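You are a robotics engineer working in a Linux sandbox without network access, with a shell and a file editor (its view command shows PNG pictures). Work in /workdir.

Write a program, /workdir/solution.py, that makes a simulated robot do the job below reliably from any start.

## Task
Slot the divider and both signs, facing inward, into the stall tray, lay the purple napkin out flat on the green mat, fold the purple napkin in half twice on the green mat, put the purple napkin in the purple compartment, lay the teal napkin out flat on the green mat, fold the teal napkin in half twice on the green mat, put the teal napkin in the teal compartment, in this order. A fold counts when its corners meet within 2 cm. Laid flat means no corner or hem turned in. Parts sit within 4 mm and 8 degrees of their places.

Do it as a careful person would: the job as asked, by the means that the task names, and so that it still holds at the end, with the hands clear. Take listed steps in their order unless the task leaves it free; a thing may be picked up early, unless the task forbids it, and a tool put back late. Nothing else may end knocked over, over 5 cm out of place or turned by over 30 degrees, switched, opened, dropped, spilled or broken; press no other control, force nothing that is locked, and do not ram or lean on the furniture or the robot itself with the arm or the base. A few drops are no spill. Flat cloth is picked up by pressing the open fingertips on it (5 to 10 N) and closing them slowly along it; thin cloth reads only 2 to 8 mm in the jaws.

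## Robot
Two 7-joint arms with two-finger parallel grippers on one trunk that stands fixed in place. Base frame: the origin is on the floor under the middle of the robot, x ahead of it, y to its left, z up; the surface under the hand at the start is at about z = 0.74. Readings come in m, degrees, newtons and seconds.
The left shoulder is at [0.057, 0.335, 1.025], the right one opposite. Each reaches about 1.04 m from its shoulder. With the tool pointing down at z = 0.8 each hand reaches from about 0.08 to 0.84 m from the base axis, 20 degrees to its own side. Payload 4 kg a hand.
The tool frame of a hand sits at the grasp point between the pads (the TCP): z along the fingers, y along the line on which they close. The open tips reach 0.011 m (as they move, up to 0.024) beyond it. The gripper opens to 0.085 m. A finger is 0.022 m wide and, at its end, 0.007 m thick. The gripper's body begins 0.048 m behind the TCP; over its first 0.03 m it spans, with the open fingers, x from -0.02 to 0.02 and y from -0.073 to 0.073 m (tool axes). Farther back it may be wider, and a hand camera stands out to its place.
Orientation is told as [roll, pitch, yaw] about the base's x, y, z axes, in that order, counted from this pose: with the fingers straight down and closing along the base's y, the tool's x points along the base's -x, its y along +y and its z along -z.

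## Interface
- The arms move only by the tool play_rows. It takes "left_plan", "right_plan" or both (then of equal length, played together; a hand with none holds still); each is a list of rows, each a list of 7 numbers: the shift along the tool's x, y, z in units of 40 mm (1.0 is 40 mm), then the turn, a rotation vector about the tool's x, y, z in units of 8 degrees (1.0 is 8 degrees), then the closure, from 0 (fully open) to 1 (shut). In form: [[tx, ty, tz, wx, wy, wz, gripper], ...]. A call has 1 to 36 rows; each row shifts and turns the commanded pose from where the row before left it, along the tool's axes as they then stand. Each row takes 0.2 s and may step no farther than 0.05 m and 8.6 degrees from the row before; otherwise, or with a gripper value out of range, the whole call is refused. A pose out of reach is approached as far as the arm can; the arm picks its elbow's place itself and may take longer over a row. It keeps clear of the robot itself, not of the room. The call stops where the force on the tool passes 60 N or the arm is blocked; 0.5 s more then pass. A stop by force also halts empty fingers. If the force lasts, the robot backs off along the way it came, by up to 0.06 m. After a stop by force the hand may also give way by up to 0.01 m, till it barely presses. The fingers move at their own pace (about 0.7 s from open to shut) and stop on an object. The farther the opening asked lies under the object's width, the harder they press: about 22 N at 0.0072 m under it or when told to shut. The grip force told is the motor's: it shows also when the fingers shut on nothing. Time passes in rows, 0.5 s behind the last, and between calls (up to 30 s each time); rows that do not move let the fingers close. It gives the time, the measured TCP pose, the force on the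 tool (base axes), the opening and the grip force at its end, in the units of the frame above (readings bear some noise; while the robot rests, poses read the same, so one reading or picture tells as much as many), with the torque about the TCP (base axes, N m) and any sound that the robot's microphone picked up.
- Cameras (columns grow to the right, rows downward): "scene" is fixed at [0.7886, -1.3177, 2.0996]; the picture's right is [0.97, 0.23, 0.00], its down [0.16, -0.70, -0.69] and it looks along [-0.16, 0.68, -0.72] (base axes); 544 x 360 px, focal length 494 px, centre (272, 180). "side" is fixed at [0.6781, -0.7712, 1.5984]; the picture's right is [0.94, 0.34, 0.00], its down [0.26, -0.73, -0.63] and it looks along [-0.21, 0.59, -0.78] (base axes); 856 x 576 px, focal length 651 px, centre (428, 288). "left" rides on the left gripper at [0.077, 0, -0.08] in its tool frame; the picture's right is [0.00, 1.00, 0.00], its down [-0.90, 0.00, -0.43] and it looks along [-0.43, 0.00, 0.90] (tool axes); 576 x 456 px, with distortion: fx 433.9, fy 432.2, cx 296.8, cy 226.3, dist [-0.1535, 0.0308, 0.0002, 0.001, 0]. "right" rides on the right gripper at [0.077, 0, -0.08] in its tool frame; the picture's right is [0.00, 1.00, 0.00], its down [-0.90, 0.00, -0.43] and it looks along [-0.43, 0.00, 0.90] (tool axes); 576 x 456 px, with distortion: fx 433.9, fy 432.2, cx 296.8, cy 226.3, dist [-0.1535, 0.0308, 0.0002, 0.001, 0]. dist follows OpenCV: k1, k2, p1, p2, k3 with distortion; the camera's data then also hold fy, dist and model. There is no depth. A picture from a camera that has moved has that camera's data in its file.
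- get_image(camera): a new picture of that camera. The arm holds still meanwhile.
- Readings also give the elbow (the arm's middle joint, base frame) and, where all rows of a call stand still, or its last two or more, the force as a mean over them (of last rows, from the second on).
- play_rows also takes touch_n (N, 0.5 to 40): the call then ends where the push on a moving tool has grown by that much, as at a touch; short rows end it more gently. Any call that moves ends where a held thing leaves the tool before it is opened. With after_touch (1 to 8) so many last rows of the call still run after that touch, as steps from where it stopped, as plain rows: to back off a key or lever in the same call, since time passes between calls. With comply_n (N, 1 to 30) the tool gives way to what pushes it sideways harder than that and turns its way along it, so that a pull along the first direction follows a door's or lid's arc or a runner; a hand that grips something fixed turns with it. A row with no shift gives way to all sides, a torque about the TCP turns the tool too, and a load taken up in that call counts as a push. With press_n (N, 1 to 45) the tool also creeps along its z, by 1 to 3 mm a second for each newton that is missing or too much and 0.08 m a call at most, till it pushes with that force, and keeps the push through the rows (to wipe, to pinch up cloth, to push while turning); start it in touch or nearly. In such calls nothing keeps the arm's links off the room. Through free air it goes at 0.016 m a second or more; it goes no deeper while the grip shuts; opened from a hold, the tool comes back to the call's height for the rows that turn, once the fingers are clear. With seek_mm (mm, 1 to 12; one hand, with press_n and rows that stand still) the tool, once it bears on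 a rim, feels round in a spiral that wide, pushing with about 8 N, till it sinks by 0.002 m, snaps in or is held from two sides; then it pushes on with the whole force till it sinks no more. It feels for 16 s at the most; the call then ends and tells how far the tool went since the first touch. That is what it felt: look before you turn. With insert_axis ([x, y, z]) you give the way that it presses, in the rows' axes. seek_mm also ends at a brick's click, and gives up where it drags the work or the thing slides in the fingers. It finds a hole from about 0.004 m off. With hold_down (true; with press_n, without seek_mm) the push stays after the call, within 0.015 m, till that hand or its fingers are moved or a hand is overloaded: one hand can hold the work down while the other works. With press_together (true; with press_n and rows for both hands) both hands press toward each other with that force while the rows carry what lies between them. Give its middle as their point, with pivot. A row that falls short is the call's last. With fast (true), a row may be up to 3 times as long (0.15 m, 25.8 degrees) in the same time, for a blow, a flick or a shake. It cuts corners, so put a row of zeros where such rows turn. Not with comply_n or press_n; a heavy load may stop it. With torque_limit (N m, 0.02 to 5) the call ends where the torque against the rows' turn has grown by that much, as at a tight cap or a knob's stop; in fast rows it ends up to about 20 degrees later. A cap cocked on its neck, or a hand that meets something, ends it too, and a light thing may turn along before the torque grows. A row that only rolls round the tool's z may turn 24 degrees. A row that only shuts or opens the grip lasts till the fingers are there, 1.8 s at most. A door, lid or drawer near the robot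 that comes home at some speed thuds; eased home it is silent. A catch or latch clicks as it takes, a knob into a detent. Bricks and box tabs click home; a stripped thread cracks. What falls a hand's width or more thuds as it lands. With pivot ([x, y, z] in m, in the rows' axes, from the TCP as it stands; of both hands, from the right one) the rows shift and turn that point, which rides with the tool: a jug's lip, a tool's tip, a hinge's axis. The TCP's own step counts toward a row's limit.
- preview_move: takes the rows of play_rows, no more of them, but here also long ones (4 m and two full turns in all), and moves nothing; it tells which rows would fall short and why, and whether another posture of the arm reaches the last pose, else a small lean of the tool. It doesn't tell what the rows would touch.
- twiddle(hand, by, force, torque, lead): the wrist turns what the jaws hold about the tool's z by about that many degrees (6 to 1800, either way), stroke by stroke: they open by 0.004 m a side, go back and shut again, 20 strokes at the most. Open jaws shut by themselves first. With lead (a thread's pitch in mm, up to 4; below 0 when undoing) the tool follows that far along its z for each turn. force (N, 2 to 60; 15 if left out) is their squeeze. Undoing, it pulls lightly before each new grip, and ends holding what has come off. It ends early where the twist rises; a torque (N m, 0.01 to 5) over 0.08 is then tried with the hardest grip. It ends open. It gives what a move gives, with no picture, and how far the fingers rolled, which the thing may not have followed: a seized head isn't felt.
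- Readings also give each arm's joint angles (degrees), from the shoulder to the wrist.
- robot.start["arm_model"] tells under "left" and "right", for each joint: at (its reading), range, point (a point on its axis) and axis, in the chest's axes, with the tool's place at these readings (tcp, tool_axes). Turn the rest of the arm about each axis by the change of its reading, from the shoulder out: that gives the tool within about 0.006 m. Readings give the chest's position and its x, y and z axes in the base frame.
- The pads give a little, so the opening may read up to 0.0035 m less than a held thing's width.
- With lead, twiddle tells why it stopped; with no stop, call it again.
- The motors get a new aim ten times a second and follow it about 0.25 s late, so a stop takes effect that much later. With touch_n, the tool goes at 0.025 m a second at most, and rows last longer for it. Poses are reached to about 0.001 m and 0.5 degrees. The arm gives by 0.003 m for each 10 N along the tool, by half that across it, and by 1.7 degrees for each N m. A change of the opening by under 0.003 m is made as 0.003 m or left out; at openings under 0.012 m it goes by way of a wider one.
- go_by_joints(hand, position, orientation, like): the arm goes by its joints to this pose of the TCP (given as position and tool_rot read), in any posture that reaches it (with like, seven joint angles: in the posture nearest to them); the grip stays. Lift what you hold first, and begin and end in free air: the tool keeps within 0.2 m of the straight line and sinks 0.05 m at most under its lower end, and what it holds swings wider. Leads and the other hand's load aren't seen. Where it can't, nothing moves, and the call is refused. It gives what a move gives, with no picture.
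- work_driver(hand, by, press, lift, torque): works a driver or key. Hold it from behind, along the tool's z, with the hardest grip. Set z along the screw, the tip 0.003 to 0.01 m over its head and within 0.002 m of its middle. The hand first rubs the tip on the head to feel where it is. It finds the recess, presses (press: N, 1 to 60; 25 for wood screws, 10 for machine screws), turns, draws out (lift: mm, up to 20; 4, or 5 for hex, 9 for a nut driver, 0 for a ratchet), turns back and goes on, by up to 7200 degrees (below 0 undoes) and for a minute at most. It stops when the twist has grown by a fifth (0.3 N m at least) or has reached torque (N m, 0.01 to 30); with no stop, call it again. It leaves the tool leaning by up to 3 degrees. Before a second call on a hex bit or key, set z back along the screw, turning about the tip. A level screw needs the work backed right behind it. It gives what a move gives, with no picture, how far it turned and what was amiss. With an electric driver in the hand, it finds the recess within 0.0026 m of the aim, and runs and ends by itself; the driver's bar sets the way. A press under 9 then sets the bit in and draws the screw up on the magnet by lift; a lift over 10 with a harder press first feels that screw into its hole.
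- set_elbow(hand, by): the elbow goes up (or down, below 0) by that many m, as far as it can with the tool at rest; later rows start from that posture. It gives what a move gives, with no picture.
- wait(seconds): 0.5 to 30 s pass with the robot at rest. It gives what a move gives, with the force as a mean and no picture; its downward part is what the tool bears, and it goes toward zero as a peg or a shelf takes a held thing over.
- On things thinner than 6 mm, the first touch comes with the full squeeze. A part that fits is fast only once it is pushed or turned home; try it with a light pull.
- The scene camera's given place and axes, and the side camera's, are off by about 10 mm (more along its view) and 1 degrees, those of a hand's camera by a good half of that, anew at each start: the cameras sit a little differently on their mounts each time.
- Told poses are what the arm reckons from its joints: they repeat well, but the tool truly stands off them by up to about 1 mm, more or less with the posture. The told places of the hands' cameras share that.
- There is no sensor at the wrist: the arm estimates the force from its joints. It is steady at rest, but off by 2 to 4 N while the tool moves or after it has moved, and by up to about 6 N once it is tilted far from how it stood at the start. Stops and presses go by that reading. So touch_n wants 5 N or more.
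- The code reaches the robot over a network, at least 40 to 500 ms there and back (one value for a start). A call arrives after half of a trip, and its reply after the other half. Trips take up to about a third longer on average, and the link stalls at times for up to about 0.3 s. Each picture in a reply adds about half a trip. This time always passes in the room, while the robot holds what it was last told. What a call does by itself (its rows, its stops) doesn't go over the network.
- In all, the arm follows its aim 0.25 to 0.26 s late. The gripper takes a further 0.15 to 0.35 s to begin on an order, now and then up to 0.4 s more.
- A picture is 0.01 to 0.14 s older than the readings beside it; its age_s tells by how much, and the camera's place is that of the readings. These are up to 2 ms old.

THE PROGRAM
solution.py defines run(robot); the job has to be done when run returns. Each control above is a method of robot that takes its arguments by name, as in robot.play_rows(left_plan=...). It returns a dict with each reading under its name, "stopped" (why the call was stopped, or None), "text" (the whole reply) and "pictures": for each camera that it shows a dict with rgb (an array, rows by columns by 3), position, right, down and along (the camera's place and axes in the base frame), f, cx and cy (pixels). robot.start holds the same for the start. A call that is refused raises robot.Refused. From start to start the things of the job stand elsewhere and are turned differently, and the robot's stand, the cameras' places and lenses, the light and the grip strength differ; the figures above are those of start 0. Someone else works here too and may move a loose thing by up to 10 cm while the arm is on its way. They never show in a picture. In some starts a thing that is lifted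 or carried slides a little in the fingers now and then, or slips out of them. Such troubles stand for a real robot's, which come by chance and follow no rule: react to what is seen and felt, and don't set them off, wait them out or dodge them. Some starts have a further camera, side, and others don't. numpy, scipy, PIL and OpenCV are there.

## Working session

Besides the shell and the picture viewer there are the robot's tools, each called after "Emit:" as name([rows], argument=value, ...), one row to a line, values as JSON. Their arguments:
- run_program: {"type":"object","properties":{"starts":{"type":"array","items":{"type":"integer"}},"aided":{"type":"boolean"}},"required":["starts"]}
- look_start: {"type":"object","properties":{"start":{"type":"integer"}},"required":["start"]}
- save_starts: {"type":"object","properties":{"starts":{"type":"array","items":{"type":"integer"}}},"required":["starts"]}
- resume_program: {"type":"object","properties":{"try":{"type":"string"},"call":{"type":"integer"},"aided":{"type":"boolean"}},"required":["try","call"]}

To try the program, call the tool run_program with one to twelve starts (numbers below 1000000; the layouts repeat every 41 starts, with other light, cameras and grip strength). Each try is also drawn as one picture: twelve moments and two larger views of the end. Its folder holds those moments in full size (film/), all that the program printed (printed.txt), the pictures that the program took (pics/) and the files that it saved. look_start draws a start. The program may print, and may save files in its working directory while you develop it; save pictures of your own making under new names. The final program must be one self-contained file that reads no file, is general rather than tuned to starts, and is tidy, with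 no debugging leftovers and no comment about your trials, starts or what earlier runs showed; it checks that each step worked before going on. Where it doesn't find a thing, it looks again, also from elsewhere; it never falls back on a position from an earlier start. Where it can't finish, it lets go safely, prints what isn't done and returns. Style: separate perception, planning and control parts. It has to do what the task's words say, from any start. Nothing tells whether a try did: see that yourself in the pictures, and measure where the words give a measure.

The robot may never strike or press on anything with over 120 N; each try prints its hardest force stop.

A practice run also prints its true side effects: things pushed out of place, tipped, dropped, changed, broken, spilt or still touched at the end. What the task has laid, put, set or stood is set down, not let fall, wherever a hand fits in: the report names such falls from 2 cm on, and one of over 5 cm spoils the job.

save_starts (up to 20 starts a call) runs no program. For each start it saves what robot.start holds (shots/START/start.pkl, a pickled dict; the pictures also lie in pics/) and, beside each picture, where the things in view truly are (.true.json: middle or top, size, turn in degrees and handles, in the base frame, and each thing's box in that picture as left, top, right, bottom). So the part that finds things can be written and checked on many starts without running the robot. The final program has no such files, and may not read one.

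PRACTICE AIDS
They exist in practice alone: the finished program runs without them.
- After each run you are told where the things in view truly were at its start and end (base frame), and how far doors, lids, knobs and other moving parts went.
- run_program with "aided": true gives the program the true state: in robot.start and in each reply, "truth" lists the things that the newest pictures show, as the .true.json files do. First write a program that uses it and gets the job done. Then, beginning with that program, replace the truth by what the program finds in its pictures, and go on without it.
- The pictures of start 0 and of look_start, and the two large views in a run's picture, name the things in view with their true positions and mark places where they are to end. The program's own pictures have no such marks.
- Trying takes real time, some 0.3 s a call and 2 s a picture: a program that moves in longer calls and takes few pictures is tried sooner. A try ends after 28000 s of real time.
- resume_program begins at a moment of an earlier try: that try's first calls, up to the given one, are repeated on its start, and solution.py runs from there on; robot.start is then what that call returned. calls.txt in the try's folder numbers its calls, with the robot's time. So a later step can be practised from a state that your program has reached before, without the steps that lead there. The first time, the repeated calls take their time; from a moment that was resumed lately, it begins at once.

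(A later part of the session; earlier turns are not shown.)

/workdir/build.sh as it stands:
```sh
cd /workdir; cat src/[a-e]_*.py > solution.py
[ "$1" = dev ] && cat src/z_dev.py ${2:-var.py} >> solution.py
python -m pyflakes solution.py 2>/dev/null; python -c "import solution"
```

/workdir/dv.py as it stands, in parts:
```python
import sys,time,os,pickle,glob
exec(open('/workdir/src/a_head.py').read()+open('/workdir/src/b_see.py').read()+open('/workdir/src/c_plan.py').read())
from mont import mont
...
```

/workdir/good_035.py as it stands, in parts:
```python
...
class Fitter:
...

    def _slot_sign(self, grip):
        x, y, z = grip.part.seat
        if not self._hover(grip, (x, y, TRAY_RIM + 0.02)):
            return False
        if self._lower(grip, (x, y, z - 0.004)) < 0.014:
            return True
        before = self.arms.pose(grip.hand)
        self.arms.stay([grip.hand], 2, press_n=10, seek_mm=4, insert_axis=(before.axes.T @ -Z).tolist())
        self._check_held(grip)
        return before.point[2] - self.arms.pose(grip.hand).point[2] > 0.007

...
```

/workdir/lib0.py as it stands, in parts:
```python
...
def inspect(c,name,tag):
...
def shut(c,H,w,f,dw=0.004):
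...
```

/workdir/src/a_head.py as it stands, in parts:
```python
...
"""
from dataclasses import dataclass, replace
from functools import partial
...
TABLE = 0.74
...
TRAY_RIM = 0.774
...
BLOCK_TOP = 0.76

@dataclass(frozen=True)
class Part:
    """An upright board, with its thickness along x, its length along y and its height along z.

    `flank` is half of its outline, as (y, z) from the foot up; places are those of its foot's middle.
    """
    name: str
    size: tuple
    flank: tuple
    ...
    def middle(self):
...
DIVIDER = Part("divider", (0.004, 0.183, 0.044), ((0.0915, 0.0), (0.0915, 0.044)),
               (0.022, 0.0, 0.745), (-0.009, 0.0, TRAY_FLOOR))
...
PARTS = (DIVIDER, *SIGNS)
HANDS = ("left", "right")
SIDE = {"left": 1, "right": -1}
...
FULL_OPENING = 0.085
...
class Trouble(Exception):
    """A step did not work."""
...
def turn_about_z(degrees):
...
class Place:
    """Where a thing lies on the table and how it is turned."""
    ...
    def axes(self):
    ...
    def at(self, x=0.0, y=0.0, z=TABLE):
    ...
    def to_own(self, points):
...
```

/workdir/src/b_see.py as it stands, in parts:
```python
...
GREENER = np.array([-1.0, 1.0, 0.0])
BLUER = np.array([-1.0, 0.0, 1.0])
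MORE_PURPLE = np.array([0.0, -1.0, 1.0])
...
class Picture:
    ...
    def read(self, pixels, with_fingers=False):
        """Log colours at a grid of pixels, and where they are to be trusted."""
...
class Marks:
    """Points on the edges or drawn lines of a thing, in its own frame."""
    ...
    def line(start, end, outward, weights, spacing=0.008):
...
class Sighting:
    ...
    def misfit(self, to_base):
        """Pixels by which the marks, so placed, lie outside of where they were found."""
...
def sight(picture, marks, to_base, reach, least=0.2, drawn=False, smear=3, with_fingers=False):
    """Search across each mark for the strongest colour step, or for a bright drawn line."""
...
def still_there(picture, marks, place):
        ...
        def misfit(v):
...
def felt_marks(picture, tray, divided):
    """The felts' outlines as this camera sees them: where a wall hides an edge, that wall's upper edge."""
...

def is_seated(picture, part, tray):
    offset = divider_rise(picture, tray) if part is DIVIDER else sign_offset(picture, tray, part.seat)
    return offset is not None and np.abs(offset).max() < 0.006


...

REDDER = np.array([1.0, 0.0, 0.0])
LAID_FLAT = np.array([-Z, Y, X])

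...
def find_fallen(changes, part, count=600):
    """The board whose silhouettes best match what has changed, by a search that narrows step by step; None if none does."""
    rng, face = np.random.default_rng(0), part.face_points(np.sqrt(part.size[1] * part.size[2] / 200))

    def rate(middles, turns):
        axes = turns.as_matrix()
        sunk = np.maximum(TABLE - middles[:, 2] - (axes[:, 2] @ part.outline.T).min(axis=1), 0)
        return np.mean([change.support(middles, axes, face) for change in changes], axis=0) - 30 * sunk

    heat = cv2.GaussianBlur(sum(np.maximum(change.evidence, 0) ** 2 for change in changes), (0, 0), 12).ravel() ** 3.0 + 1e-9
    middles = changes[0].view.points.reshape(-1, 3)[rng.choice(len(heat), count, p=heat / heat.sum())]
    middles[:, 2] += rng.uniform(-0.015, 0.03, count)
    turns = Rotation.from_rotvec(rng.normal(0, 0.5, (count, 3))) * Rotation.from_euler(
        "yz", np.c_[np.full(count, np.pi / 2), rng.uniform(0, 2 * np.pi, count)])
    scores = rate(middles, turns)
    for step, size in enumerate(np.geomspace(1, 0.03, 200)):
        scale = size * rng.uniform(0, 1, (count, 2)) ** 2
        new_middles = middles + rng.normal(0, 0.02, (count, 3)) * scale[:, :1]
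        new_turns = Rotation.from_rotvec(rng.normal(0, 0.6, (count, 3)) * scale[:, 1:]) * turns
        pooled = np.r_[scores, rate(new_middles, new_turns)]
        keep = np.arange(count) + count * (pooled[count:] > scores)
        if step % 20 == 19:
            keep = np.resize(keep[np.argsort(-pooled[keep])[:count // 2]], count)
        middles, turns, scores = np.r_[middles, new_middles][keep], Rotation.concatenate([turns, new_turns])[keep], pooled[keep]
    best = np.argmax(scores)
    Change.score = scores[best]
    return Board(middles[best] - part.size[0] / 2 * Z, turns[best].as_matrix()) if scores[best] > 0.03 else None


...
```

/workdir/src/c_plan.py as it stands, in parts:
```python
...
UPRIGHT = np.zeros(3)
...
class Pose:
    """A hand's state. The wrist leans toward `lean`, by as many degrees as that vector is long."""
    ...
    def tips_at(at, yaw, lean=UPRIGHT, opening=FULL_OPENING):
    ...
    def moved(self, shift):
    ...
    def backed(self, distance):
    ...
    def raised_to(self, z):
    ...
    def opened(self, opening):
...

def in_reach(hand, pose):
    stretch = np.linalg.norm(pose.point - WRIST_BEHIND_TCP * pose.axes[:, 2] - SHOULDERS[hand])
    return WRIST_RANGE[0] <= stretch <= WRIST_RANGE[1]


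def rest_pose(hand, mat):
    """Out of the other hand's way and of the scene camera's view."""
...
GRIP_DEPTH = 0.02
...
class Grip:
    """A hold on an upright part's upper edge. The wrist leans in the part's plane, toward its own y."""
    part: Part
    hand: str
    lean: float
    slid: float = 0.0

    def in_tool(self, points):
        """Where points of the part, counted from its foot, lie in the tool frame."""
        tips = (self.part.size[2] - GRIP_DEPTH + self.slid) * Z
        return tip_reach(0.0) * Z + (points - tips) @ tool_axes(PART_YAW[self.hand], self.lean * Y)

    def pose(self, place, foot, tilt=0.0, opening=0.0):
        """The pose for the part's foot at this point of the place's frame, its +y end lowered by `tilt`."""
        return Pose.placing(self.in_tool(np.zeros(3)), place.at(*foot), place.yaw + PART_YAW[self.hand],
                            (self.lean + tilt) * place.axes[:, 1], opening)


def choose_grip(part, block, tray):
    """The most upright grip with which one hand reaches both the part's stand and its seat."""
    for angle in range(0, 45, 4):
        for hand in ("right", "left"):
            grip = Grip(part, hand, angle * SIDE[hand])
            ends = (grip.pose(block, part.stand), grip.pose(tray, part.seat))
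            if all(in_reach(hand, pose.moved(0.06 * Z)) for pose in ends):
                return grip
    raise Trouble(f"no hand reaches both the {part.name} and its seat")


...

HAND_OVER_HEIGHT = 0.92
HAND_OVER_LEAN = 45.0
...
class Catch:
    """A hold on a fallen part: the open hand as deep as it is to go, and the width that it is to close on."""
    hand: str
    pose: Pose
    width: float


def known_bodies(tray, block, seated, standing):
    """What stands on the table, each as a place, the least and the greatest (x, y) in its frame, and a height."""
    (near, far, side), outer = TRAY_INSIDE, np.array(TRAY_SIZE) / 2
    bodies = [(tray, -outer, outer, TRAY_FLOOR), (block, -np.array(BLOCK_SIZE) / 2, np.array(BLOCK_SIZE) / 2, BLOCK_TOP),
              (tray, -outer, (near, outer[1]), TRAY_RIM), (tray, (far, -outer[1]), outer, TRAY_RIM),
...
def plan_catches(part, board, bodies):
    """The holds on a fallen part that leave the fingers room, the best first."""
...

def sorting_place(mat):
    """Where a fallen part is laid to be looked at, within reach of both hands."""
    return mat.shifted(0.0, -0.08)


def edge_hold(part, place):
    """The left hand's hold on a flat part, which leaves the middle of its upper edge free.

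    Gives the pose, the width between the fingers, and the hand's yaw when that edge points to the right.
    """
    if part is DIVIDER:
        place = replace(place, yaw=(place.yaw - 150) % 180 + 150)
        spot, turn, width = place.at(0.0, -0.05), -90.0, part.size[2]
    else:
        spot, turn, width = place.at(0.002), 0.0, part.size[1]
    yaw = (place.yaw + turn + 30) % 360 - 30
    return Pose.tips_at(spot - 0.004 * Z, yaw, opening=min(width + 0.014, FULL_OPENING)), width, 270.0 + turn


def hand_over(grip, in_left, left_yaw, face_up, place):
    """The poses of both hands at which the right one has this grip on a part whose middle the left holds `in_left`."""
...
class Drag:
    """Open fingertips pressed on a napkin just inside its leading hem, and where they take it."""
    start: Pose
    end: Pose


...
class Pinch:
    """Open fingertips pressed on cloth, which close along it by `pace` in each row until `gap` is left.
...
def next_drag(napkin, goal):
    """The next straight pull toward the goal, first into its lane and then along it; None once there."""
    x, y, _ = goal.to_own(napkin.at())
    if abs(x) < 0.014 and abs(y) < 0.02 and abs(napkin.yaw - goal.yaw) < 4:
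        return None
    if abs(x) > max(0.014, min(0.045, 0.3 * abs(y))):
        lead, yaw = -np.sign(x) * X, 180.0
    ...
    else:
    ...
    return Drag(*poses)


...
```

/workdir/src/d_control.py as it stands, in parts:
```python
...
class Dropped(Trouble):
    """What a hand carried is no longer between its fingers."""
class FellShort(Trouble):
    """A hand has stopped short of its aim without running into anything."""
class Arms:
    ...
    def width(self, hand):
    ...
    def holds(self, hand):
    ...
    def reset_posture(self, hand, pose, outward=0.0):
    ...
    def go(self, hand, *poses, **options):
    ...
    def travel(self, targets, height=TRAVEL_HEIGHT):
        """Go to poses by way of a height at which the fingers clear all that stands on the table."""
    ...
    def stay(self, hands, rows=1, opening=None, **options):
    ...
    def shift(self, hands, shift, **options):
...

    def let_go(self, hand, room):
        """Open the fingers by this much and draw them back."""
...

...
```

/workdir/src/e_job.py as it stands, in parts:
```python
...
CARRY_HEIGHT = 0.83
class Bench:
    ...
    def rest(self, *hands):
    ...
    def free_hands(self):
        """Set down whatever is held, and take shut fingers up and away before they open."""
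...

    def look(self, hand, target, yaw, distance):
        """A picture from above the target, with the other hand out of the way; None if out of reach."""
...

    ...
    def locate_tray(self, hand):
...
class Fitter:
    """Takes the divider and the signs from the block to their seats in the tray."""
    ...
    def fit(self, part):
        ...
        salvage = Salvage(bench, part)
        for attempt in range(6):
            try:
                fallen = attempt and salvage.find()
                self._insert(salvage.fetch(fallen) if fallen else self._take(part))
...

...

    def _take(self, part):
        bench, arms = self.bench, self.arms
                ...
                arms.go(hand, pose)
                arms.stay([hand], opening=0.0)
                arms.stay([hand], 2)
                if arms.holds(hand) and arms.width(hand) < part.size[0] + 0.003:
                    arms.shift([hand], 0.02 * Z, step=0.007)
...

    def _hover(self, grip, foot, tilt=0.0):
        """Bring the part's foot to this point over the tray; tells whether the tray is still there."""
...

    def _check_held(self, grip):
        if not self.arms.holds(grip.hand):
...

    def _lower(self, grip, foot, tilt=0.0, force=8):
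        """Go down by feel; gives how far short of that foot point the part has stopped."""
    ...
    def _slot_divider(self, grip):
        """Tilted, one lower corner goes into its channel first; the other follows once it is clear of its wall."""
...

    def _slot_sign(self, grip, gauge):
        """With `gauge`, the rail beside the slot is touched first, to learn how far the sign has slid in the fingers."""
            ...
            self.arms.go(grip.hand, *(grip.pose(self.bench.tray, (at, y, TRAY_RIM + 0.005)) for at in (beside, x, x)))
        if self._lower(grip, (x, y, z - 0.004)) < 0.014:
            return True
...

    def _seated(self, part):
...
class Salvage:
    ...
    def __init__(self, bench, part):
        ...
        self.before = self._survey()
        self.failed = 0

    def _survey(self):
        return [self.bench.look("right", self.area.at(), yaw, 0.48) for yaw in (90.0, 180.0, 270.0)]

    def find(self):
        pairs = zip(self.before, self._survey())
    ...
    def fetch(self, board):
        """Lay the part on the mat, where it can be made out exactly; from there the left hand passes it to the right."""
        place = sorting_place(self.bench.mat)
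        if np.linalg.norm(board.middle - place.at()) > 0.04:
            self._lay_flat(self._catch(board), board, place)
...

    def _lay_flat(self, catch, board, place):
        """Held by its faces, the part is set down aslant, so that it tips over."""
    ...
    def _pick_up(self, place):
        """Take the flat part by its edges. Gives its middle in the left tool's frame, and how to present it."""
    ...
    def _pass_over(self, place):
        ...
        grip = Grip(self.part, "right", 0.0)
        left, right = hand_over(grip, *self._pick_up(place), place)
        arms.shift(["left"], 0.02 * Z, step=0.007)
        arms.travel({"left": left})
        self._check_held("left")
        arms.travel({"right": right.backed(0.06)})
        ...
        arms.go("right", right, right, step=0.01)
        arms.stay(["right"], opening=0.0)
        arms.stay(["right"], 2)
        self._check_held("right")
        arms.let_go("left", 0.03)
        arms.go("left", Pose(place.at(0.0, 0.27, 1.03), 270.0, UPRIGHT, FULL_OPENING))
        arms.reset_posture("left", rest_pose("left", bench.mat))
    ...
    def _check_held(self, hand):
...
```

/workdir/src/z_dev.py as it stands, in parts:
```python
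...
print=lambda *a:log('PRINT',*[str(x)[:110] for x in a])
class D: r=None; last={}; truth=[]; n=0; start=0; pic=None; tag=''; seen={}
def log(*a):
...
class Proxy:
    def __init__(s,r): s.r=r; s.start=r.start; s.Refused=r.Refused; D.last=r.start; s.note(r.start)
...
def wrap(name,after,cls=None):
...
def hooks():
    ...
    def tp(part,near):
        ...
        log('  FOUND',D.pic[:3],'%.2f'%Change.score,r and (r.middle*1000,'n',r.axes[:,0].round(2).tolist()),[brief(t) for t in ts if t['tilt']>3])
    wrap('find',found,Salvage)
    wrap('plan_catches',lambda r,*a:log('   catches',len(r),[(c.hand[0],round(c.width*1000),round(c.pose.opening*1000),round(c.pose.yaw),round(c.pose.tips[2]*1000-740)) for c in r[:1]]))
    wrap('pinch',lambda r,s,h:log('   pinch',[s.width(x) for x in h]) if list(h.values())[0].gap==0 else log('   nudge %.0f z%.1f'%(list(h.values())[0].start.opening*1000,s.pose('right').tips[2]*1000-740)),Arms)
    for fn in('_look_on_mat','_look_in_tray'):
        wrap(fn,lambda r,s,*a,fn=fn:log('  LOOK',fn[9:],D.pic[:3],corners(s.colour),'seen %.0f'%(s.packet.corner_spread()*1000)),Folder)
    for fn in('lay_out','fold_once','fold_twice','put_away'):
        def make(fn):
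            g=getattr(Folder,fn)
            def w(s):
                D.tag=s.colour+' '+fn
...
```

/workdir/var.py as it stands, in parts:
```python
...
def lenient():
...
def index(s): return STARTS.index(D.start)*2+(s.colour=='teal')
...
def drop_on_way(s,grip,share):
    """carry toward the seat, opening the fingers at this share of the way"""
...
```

```bash
cd /workdir && cp -r src src_038
python - <<'E'
import re
def sub(f,a,b,n=1):
    s=open(f).read(); assert s.count(a)>=1,(f,a); assert n!=1 or s.count(a)==1,(f,a,s.count(a)); open(f,'w').write(s.replace(a,b))
# ---------- perception
f='src/b_see.py'
sub(f,'''def is_seated(picture''','''def end_offset(picture, part, place, side):
    """How far along y from this place a part stands on the mat, by where its end on that side shows."""
    eye = place.to_own(picture.place)
    corner = max(part.outline + part.middle + TABLE * Z, key=lambda c: side * (c - eye)[1] / (eye - c)[2])
    marks = Marks.line(corner - 0.0003 * X, corner + 0.0003 * X, side * Y, REDDER, 0.0002)
    edge = sight(picture, marks, place.to_base, 0.015, 0.3, smear=1)
    return -side * float(np.median(edge.misfit(place.to_base) / edge.scale)) if len(edge.scale) else 0.0


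def is_seated(picture''')
sub(f,'REDDER = np.array([1.0, 0.0, 0.0])\nLAID_FLAT','LAID_FLAT')
sub(f,'BLUER = np.array','REDDER = np.array([1.0, 0.0, 0.0])\nBLUER = np.array')
sub(f,'scores[best] > 0.03 else','scores[best] > 0.018 else')
# ---------- planning
f='src/c_plan.py'
sub(f,'''    lean: float
    slid: float = 0.0
''','''    lean: float
    aside: float = 0.0
    slid: float = 0.0
''')
sub(f,'''        tips = (self.part.size[2] - GRIP_DEPTH + self.slid) * Z
''','''        tips = np.array([0.0, self.aside, self.part.size[2] - GRIP_DEPTH + self.slid])
''')
sub(f,'''def choose_grip(''','''def sighted_grip(grip):
    """A fresh grip, near enough to one end of the part for the hand's camera to see that end."""
    return Grip(grip.part, grip.hand, grip.lean, -SIDE[grip.hand] * max(0.0, grip.part.size[1] / 2 - 0.062))


def choose_grip(''')
sub(f,'HAND_OVER_HEIGHT = 0.92','HAND_OVER_HEIGHT = 0.84')
sub(f,'''    width: float


def known_bodies''','''    width: float

    def is_like(self, other):
        return np.linalg.norm(self.pose.tips - other.pose.tips) < 0.02 and abs(self.pose.yaw - other.pose.yaw) < 30


def known_bodies''')
sub(f,'''def sorting_place(mat):''','''def plan_slide(board, bodies):
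    """A straight way into the open for shut fingertips pressed on a part; None if it is steep or not hemmed in."""
    def gaps(points):
        return np.array([np.linalg.norm(own - np.clip(own, low, high), axis=-1) for place, low, high, top in bodies
                         for own in [place.to_own(points)[:, :2]] if top > min(board.middle[2], BLOCK_TOP - 0.001)])

    start, rated = Pose.tips_at(board.middle, 180.0, opening=0.0), []
    for angle, length in product(range(0, 360, 15), (0.0, 0.03, 0.06, 0.09, 0.12)):
        end = start.moved(length * turn_about_z(angle)[:, 0])
        room = gaps(np.linspace(start.tips, end.tips, 25))
        if room.min() >= min(room[:, 0].min(), 0.03) - 0.002 and in_reach("right", end.moved(0.06 * Z)):
            rated.append((np.maximum(0.06 - room[:, -1], 0).sum() + 0.1 * length + 0.02 * end.point[0], length, end))
    _, length, end = min(rated, key=lambda entry: entry[0], default=(0.0, 0.0, start))
    return Drag(start, end) if length and abs(board.axes[2, 0]) > 0.6 else None


def sorting_place(mat):''')
sub(f,'''def edge_hold(''','''def lies_ready(board, mat):
    """Whether a part lies on the mat where the left hand can take it as it is."""
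    x, y, _ = mat.to_own(board.middle)
    return abs(x) < 0.08 and abs(y) < 0.12


def edge_hold(''')
s=open(f).read()
drag='''@dataclass(frozen=True)
class Drag:
    """Open fingertips pressed on a napkin just inside its leading hem, and where they take it."""
    start: Pose
    end: Pose


'''
assert drag in s
s=s.replace(drag,'').replace('def in_reach(hand, pose):',drag.replace('Open fingertips pressed on a napkin just inside its leading hem, and where they take it.','Fingertips pressed on a flat thing, and where they take it.')+'def in_reach(hand, pose):')
s=s.replace('"""The next straight pull toward the goal, first into its lane and then along it; None once there."""','"""The next pull at the leading hem, first into the goal\'s lane and then along it; None once there."""')
open(f,'w').write(s)
# ---------- control
f='src/d_control.py'
sub(f,'''    def let_go(self''','''    def shut(self, hand):
        self.stay([hand], opening=0.0)
        self.stay([hand], 2)

    def let_go(self''')
# ---------- job
f='src/e_job.py'
sub(f,'''    def look(self, hand, target''','''    def regroup(self):
        """After a mishap: empty the hands and take both arms back to rest in their usual posture."""
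        self.free_hands()
        for hand in HANDS:
            with suppress(FellShort):
                self.arms.go(hand, self.arms.pose(hand).raised_to(0.93))
        for hand in HANDS:
            self.arms.reset_posture(hand, rest_pose(hand, self.mat))

    def look(self, hand, target''')
s=open(f).read()
a=s.index('        for attempt in range(6):\n            try:\n                fallen'); b=s.index('    def _take(self, part)')
s=s[:a]+'''        for attempt in range(12):
            try:
                fallen = attempt and salvage.find()
                self._insert(salvage.fetch(fallen) if fallen else self._take(part), in_doubt=attempt > 0)
            except Trouble as mishap:
                print(f"Trying again: {mishap}.")
                bench.regroup()
            if self._seated(part):
                return
        raise Trouble(f"the {part.name} does not come to sit in its slot")

    def _insert(self, grip, in_doubt):
        """With `in_doubt`, the part may not sit in the fingers as the grip says."""
        for attempt in range(4):
            if attempt or (in_doubt and grip.part is DIVIDER):
                grip = self._true_up(grip)
            self.cameras.loads[grip.hand] = grip.in_tool(grip.part.corners)
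            if self._slot_divider(grip) if grip.part is DIVIDER else self._slot_sign(grip):
                self.cameras.loads.clear()
                return self.arms.let_go(grip.hand, 0.017)
            self.arms.shift([grip.hand], 0.04 * Z, step=0.01)
            self._check_held(grip)
            self.bench.locate_tray(grip.hand)
        raise Trouble(f"the {grip.part.name} does not go into its slot")

    def _true_up(self, grip):
        """Stand the part on the mat, which sets it straight, grip it afresh and see how far along it the hold is."""
        arms, hand, place, foot = self.arms, grip.hand, sorting_place(self.bench.mat), TABLE * Z
        self._carry(grip, place, foot + 0.035 * Z)
        arms.go(hand, grip.pose(place, foot - 0.004 * Z), step=0.004, touch_n=8)
        self._check_held(grip)
        self.cameras.loads.clear()
        grip = sighted_grip(grip)
        arms.stay([hand], opening=0.014)
        arms.go(hand, *[grip.pose(place, foot, opening=0.014)] * 2, step=0.006)
        arms.shut(hand)
        self._check_held(grip)
        offset = end_offset(self.cameras.picture(hand), grip.part, place, -SIDE[hand])
        return replace(grip, aside=grip.aside - offset)

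'''+s[b:]
s=s.replace('''                arms.stay([hand], opening=0.0)
                arms.stay([hand], 2)
                if arms.holds(hand) and arms.width(hand) < part.size[0] + 0.003:''','''                arms.shut(hand)
                if arms.holds(hand) and arms.width(hand) < part.size[0] + 0.003:''')
a=s.index('    def _hover('); b=s.index('    def _check_held(self, grip)')
s=s[:a]+'''    def _carry(self, grip, place, foot, tilt=0.0):
        pose = grip.pose(place, foot, tilt)
        self.arms.travel({grip.hand: pose}, height=grip.pose(place, (0.0, 0.0, CARRY_HEIGHT)).point[2])
        self.arms.go(grip.hand, pose)
        self._check_held(grip)

    def _hover(self, grip, foot, tilt=0.0):
        """Bring the part's foot to this point over the tray; tells whether the tray is still there."""
        tray = self.bench.tray
        self._carry(grip, tray, foot, tilt)
        picture = self.cameras.picture(grip.hand)
        return still_there(picture, felt_marks(picture, tray, DIVIDER in self.bench.seated), tray)

'''+s[b:]
a=s.index('    def _slot_sign('); b=s.index('        if self._lower(grip, (x, y, z - 0.004))')
s=s[:a]+'''    def _slot_sign(self, grip):
        """Straight down; a foot that lands on the rail feels about for its slot."""
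        x, y, z = grip.part.seat
        if not self._hover(grip, (x, y, TRAY_RIM + 0.02)):
            return False
'''+s[b:]
s=s.replace('        self.failed = 0\n','        self.missed = []\n')
s=s.replace('for yaw in (90.0, 180.0, 270.0)]\n\n    def find','for yaw in (50.0, 135.0, 225.0, 310.0)]\n\n    def find')
a=s.index('        place = sorting_place(self.bench.mat)\n        if np.linalg.norm(board.middle'); b=s.index('    def _lay_flat(')
s=s[:a]+'''        place = Place(*board.middle[:2])
        if not lies_ready(board, self.bench.mat):
            place = sorting_place(self.bench.mat)
            self._lay_flat(self._catch(board), board, place)
        self.bench.locate_tray("right")
        return self._pass_over(place)

    def _catch(self, board):
        """Try a hold that has not been tried yet. Where there is none, or one has just failed, make room first."""
        bench, arms = self.bench, self.arms
        bodies = known_bodies(bench.tray, bench.block, bench.seated, PARTS[PARTS.index(self.part) + 1:])
        catches = [catch for catch in plan_catches(self.part, board, bodies) if not any(map(catch.is_like, self.missed))]
        slide = plan_slide(board, bodies)
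        if not catches or (slide and self.missed):
            self.missed = []
            if slide:
                self._slide(slide)
            raise Trouble(f"there was no room for the fingers at the fallen {self.part.name}")
        catch = catches[0]
        bench.rest(*(hand for hand in HANDS if hand != catch.hand))
        self.missed.append(catch)
        arms.travel({catch.hand: catch.pose.backed(0.08)})
        arms.go(catch.hand, catch.pose.backed(0.045))
        if not self._close_on(catch.hand, catch.pose.backed(-0.005 * (len(self.missed) - 1)), catch.width):
            raise Trouble(f"the fingers have missed the fallen {self.part.name}")
        self.missed = []
        return catch

    def _slide(self, slide):
        self.arms.travel({"right": slide.start.backed(0.04)})
        self.arms.go("right", slide.start.backed(-0.015), step=0.004, touch_n=6)
        self.arms.drag("right", slide.end, 6)

    def _close_on(self, hand, pose, width):
        """Go to the pose by feel and shut the fingers, along what they touch; tells whether they hold that width."""
        arms = self.arms
        touched = arms.go(hand, pose, step=0.004, touch_n=6)
        closing = Pinch(pose, 5, 0.004, max(width - 0.012, 0.0)).closing(arms.pose(hand))
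        arms.go(hand, *closing, closing[-1].opened(0.0), **({"press_n": 5} if touched else {}))
        if arms.holds(hand) and abs(arms.width(hand) - width) < 0.0008 + 0.14 * width:
            return True
        arms.let_go(hand, 0.014)
        return False

'''+s[b:]
s=s.replace('''        left, right = hand_over(grip, *self._pick_up(place), place)
        arms.shift(["left"], 0.02 * Z, step=0.007)
        arms.travel({"left": left})
''','''        left, right = hand_over(grip, *self._pick_up(place), sorting_place(bench.mat))
        arms.shift(["left"], 0.02 * Z, step=0.007)
        arms.travel({"left": left}, height=HAND_OVER_HEIGHT)
''')
s=s.replace('''        arms.stay(["right"], opening=0.0)
        arms.stay(["right"], 2)
''','''        arms.shut("right")
''')
s=s.replace('''        arms.go("left", Pose(place.at(0.0, 0.27, 1.03), 270.0, UPRIGHT, FULL_OPENING))''','''        arms.go("left", Pose(bench.mat.at(0.0, 0.19, 1.0), 270.0, UPRIGHT, FULL_OPENING))''')
open(f,'w').write(s)
sub('src/a_head.py','from dataclasses','from contextlib import suppress\nfrom dataclasses')
# dev hook
f='src/z_dev.py'
sub(f,"    wrap('find',found,Salvage)\n","""    wrap('find',found,Salvage)
    def eo(r,p,part,place,side):
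        t=tp(part,place.at()); log('   end_offset',D.pic[:3],'%.1f'%(r*1000),t and (place.to_own(np.array(t['centre']))-part.middle-TABLE*Z)*1000,t and t['tilt'])
    wrap('end_offset',eo)
    wrap('_slide',lambda r,s,d:log('   SLIDE',d.start.tips*1000,(d.end.tips-d.start.tips)*1000),Salvage)
    def fs(s,m): Exception.__init__(s,m); log('   SHORT',D.n,[fr.function for fr in inspect.stack(0)[2:6]],D.last['text'][-260:].replace('\\n',' '))
    FellShort.__init__=fs
""")
E
./build.sh dev; grep -n "Dropped" src/*.py | head -20
```

```text
src/d_control.py:14:class Dropped(Trouble):
src/e_job.py:203:            raise Dropped(f"the {grip.part.name} has slipped out of the fingers")
src/e_job.py:334:        raise Dropped(f"the {part.name} cannot be picked up from the mat")
src/e_job.py:355:            raise Dropped(f"the {self.part.name} has slipped out of the fingers")
src/e_job.py:453:                raise Dropped(f"the {self.colour} napkin has slipped out of the fingers")
```

```bash
cd /workdir && cat > v39.py <<'E'
HELP=False
def variant(robot):
    rng=np.random.default_rng(D.start); done=set()
    ins=Fitter._insert
    def insert(s,grip,in_doubt):
        if grip.part.name not in done:
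            done.add(grip.part.name); drop_on_way(s,grip,rng.uniform(0.25,1)); raise Dropped('induced')
        return ins(s,grip,in_doubt)
    Fitter._insert=insert
    f=Fitter.fit
    def fit(s,p):
        D.tag=p.name
        try: f(s,p)
        except (Trouble,robot.Refused) as e: log('TROUBLE',e); s.bench.free_hands()
    Fitter.fit=fit
    lenient()
E
cat vc.py v39.py > var.py; ./build.sh dev
```

```text
(no output)
```

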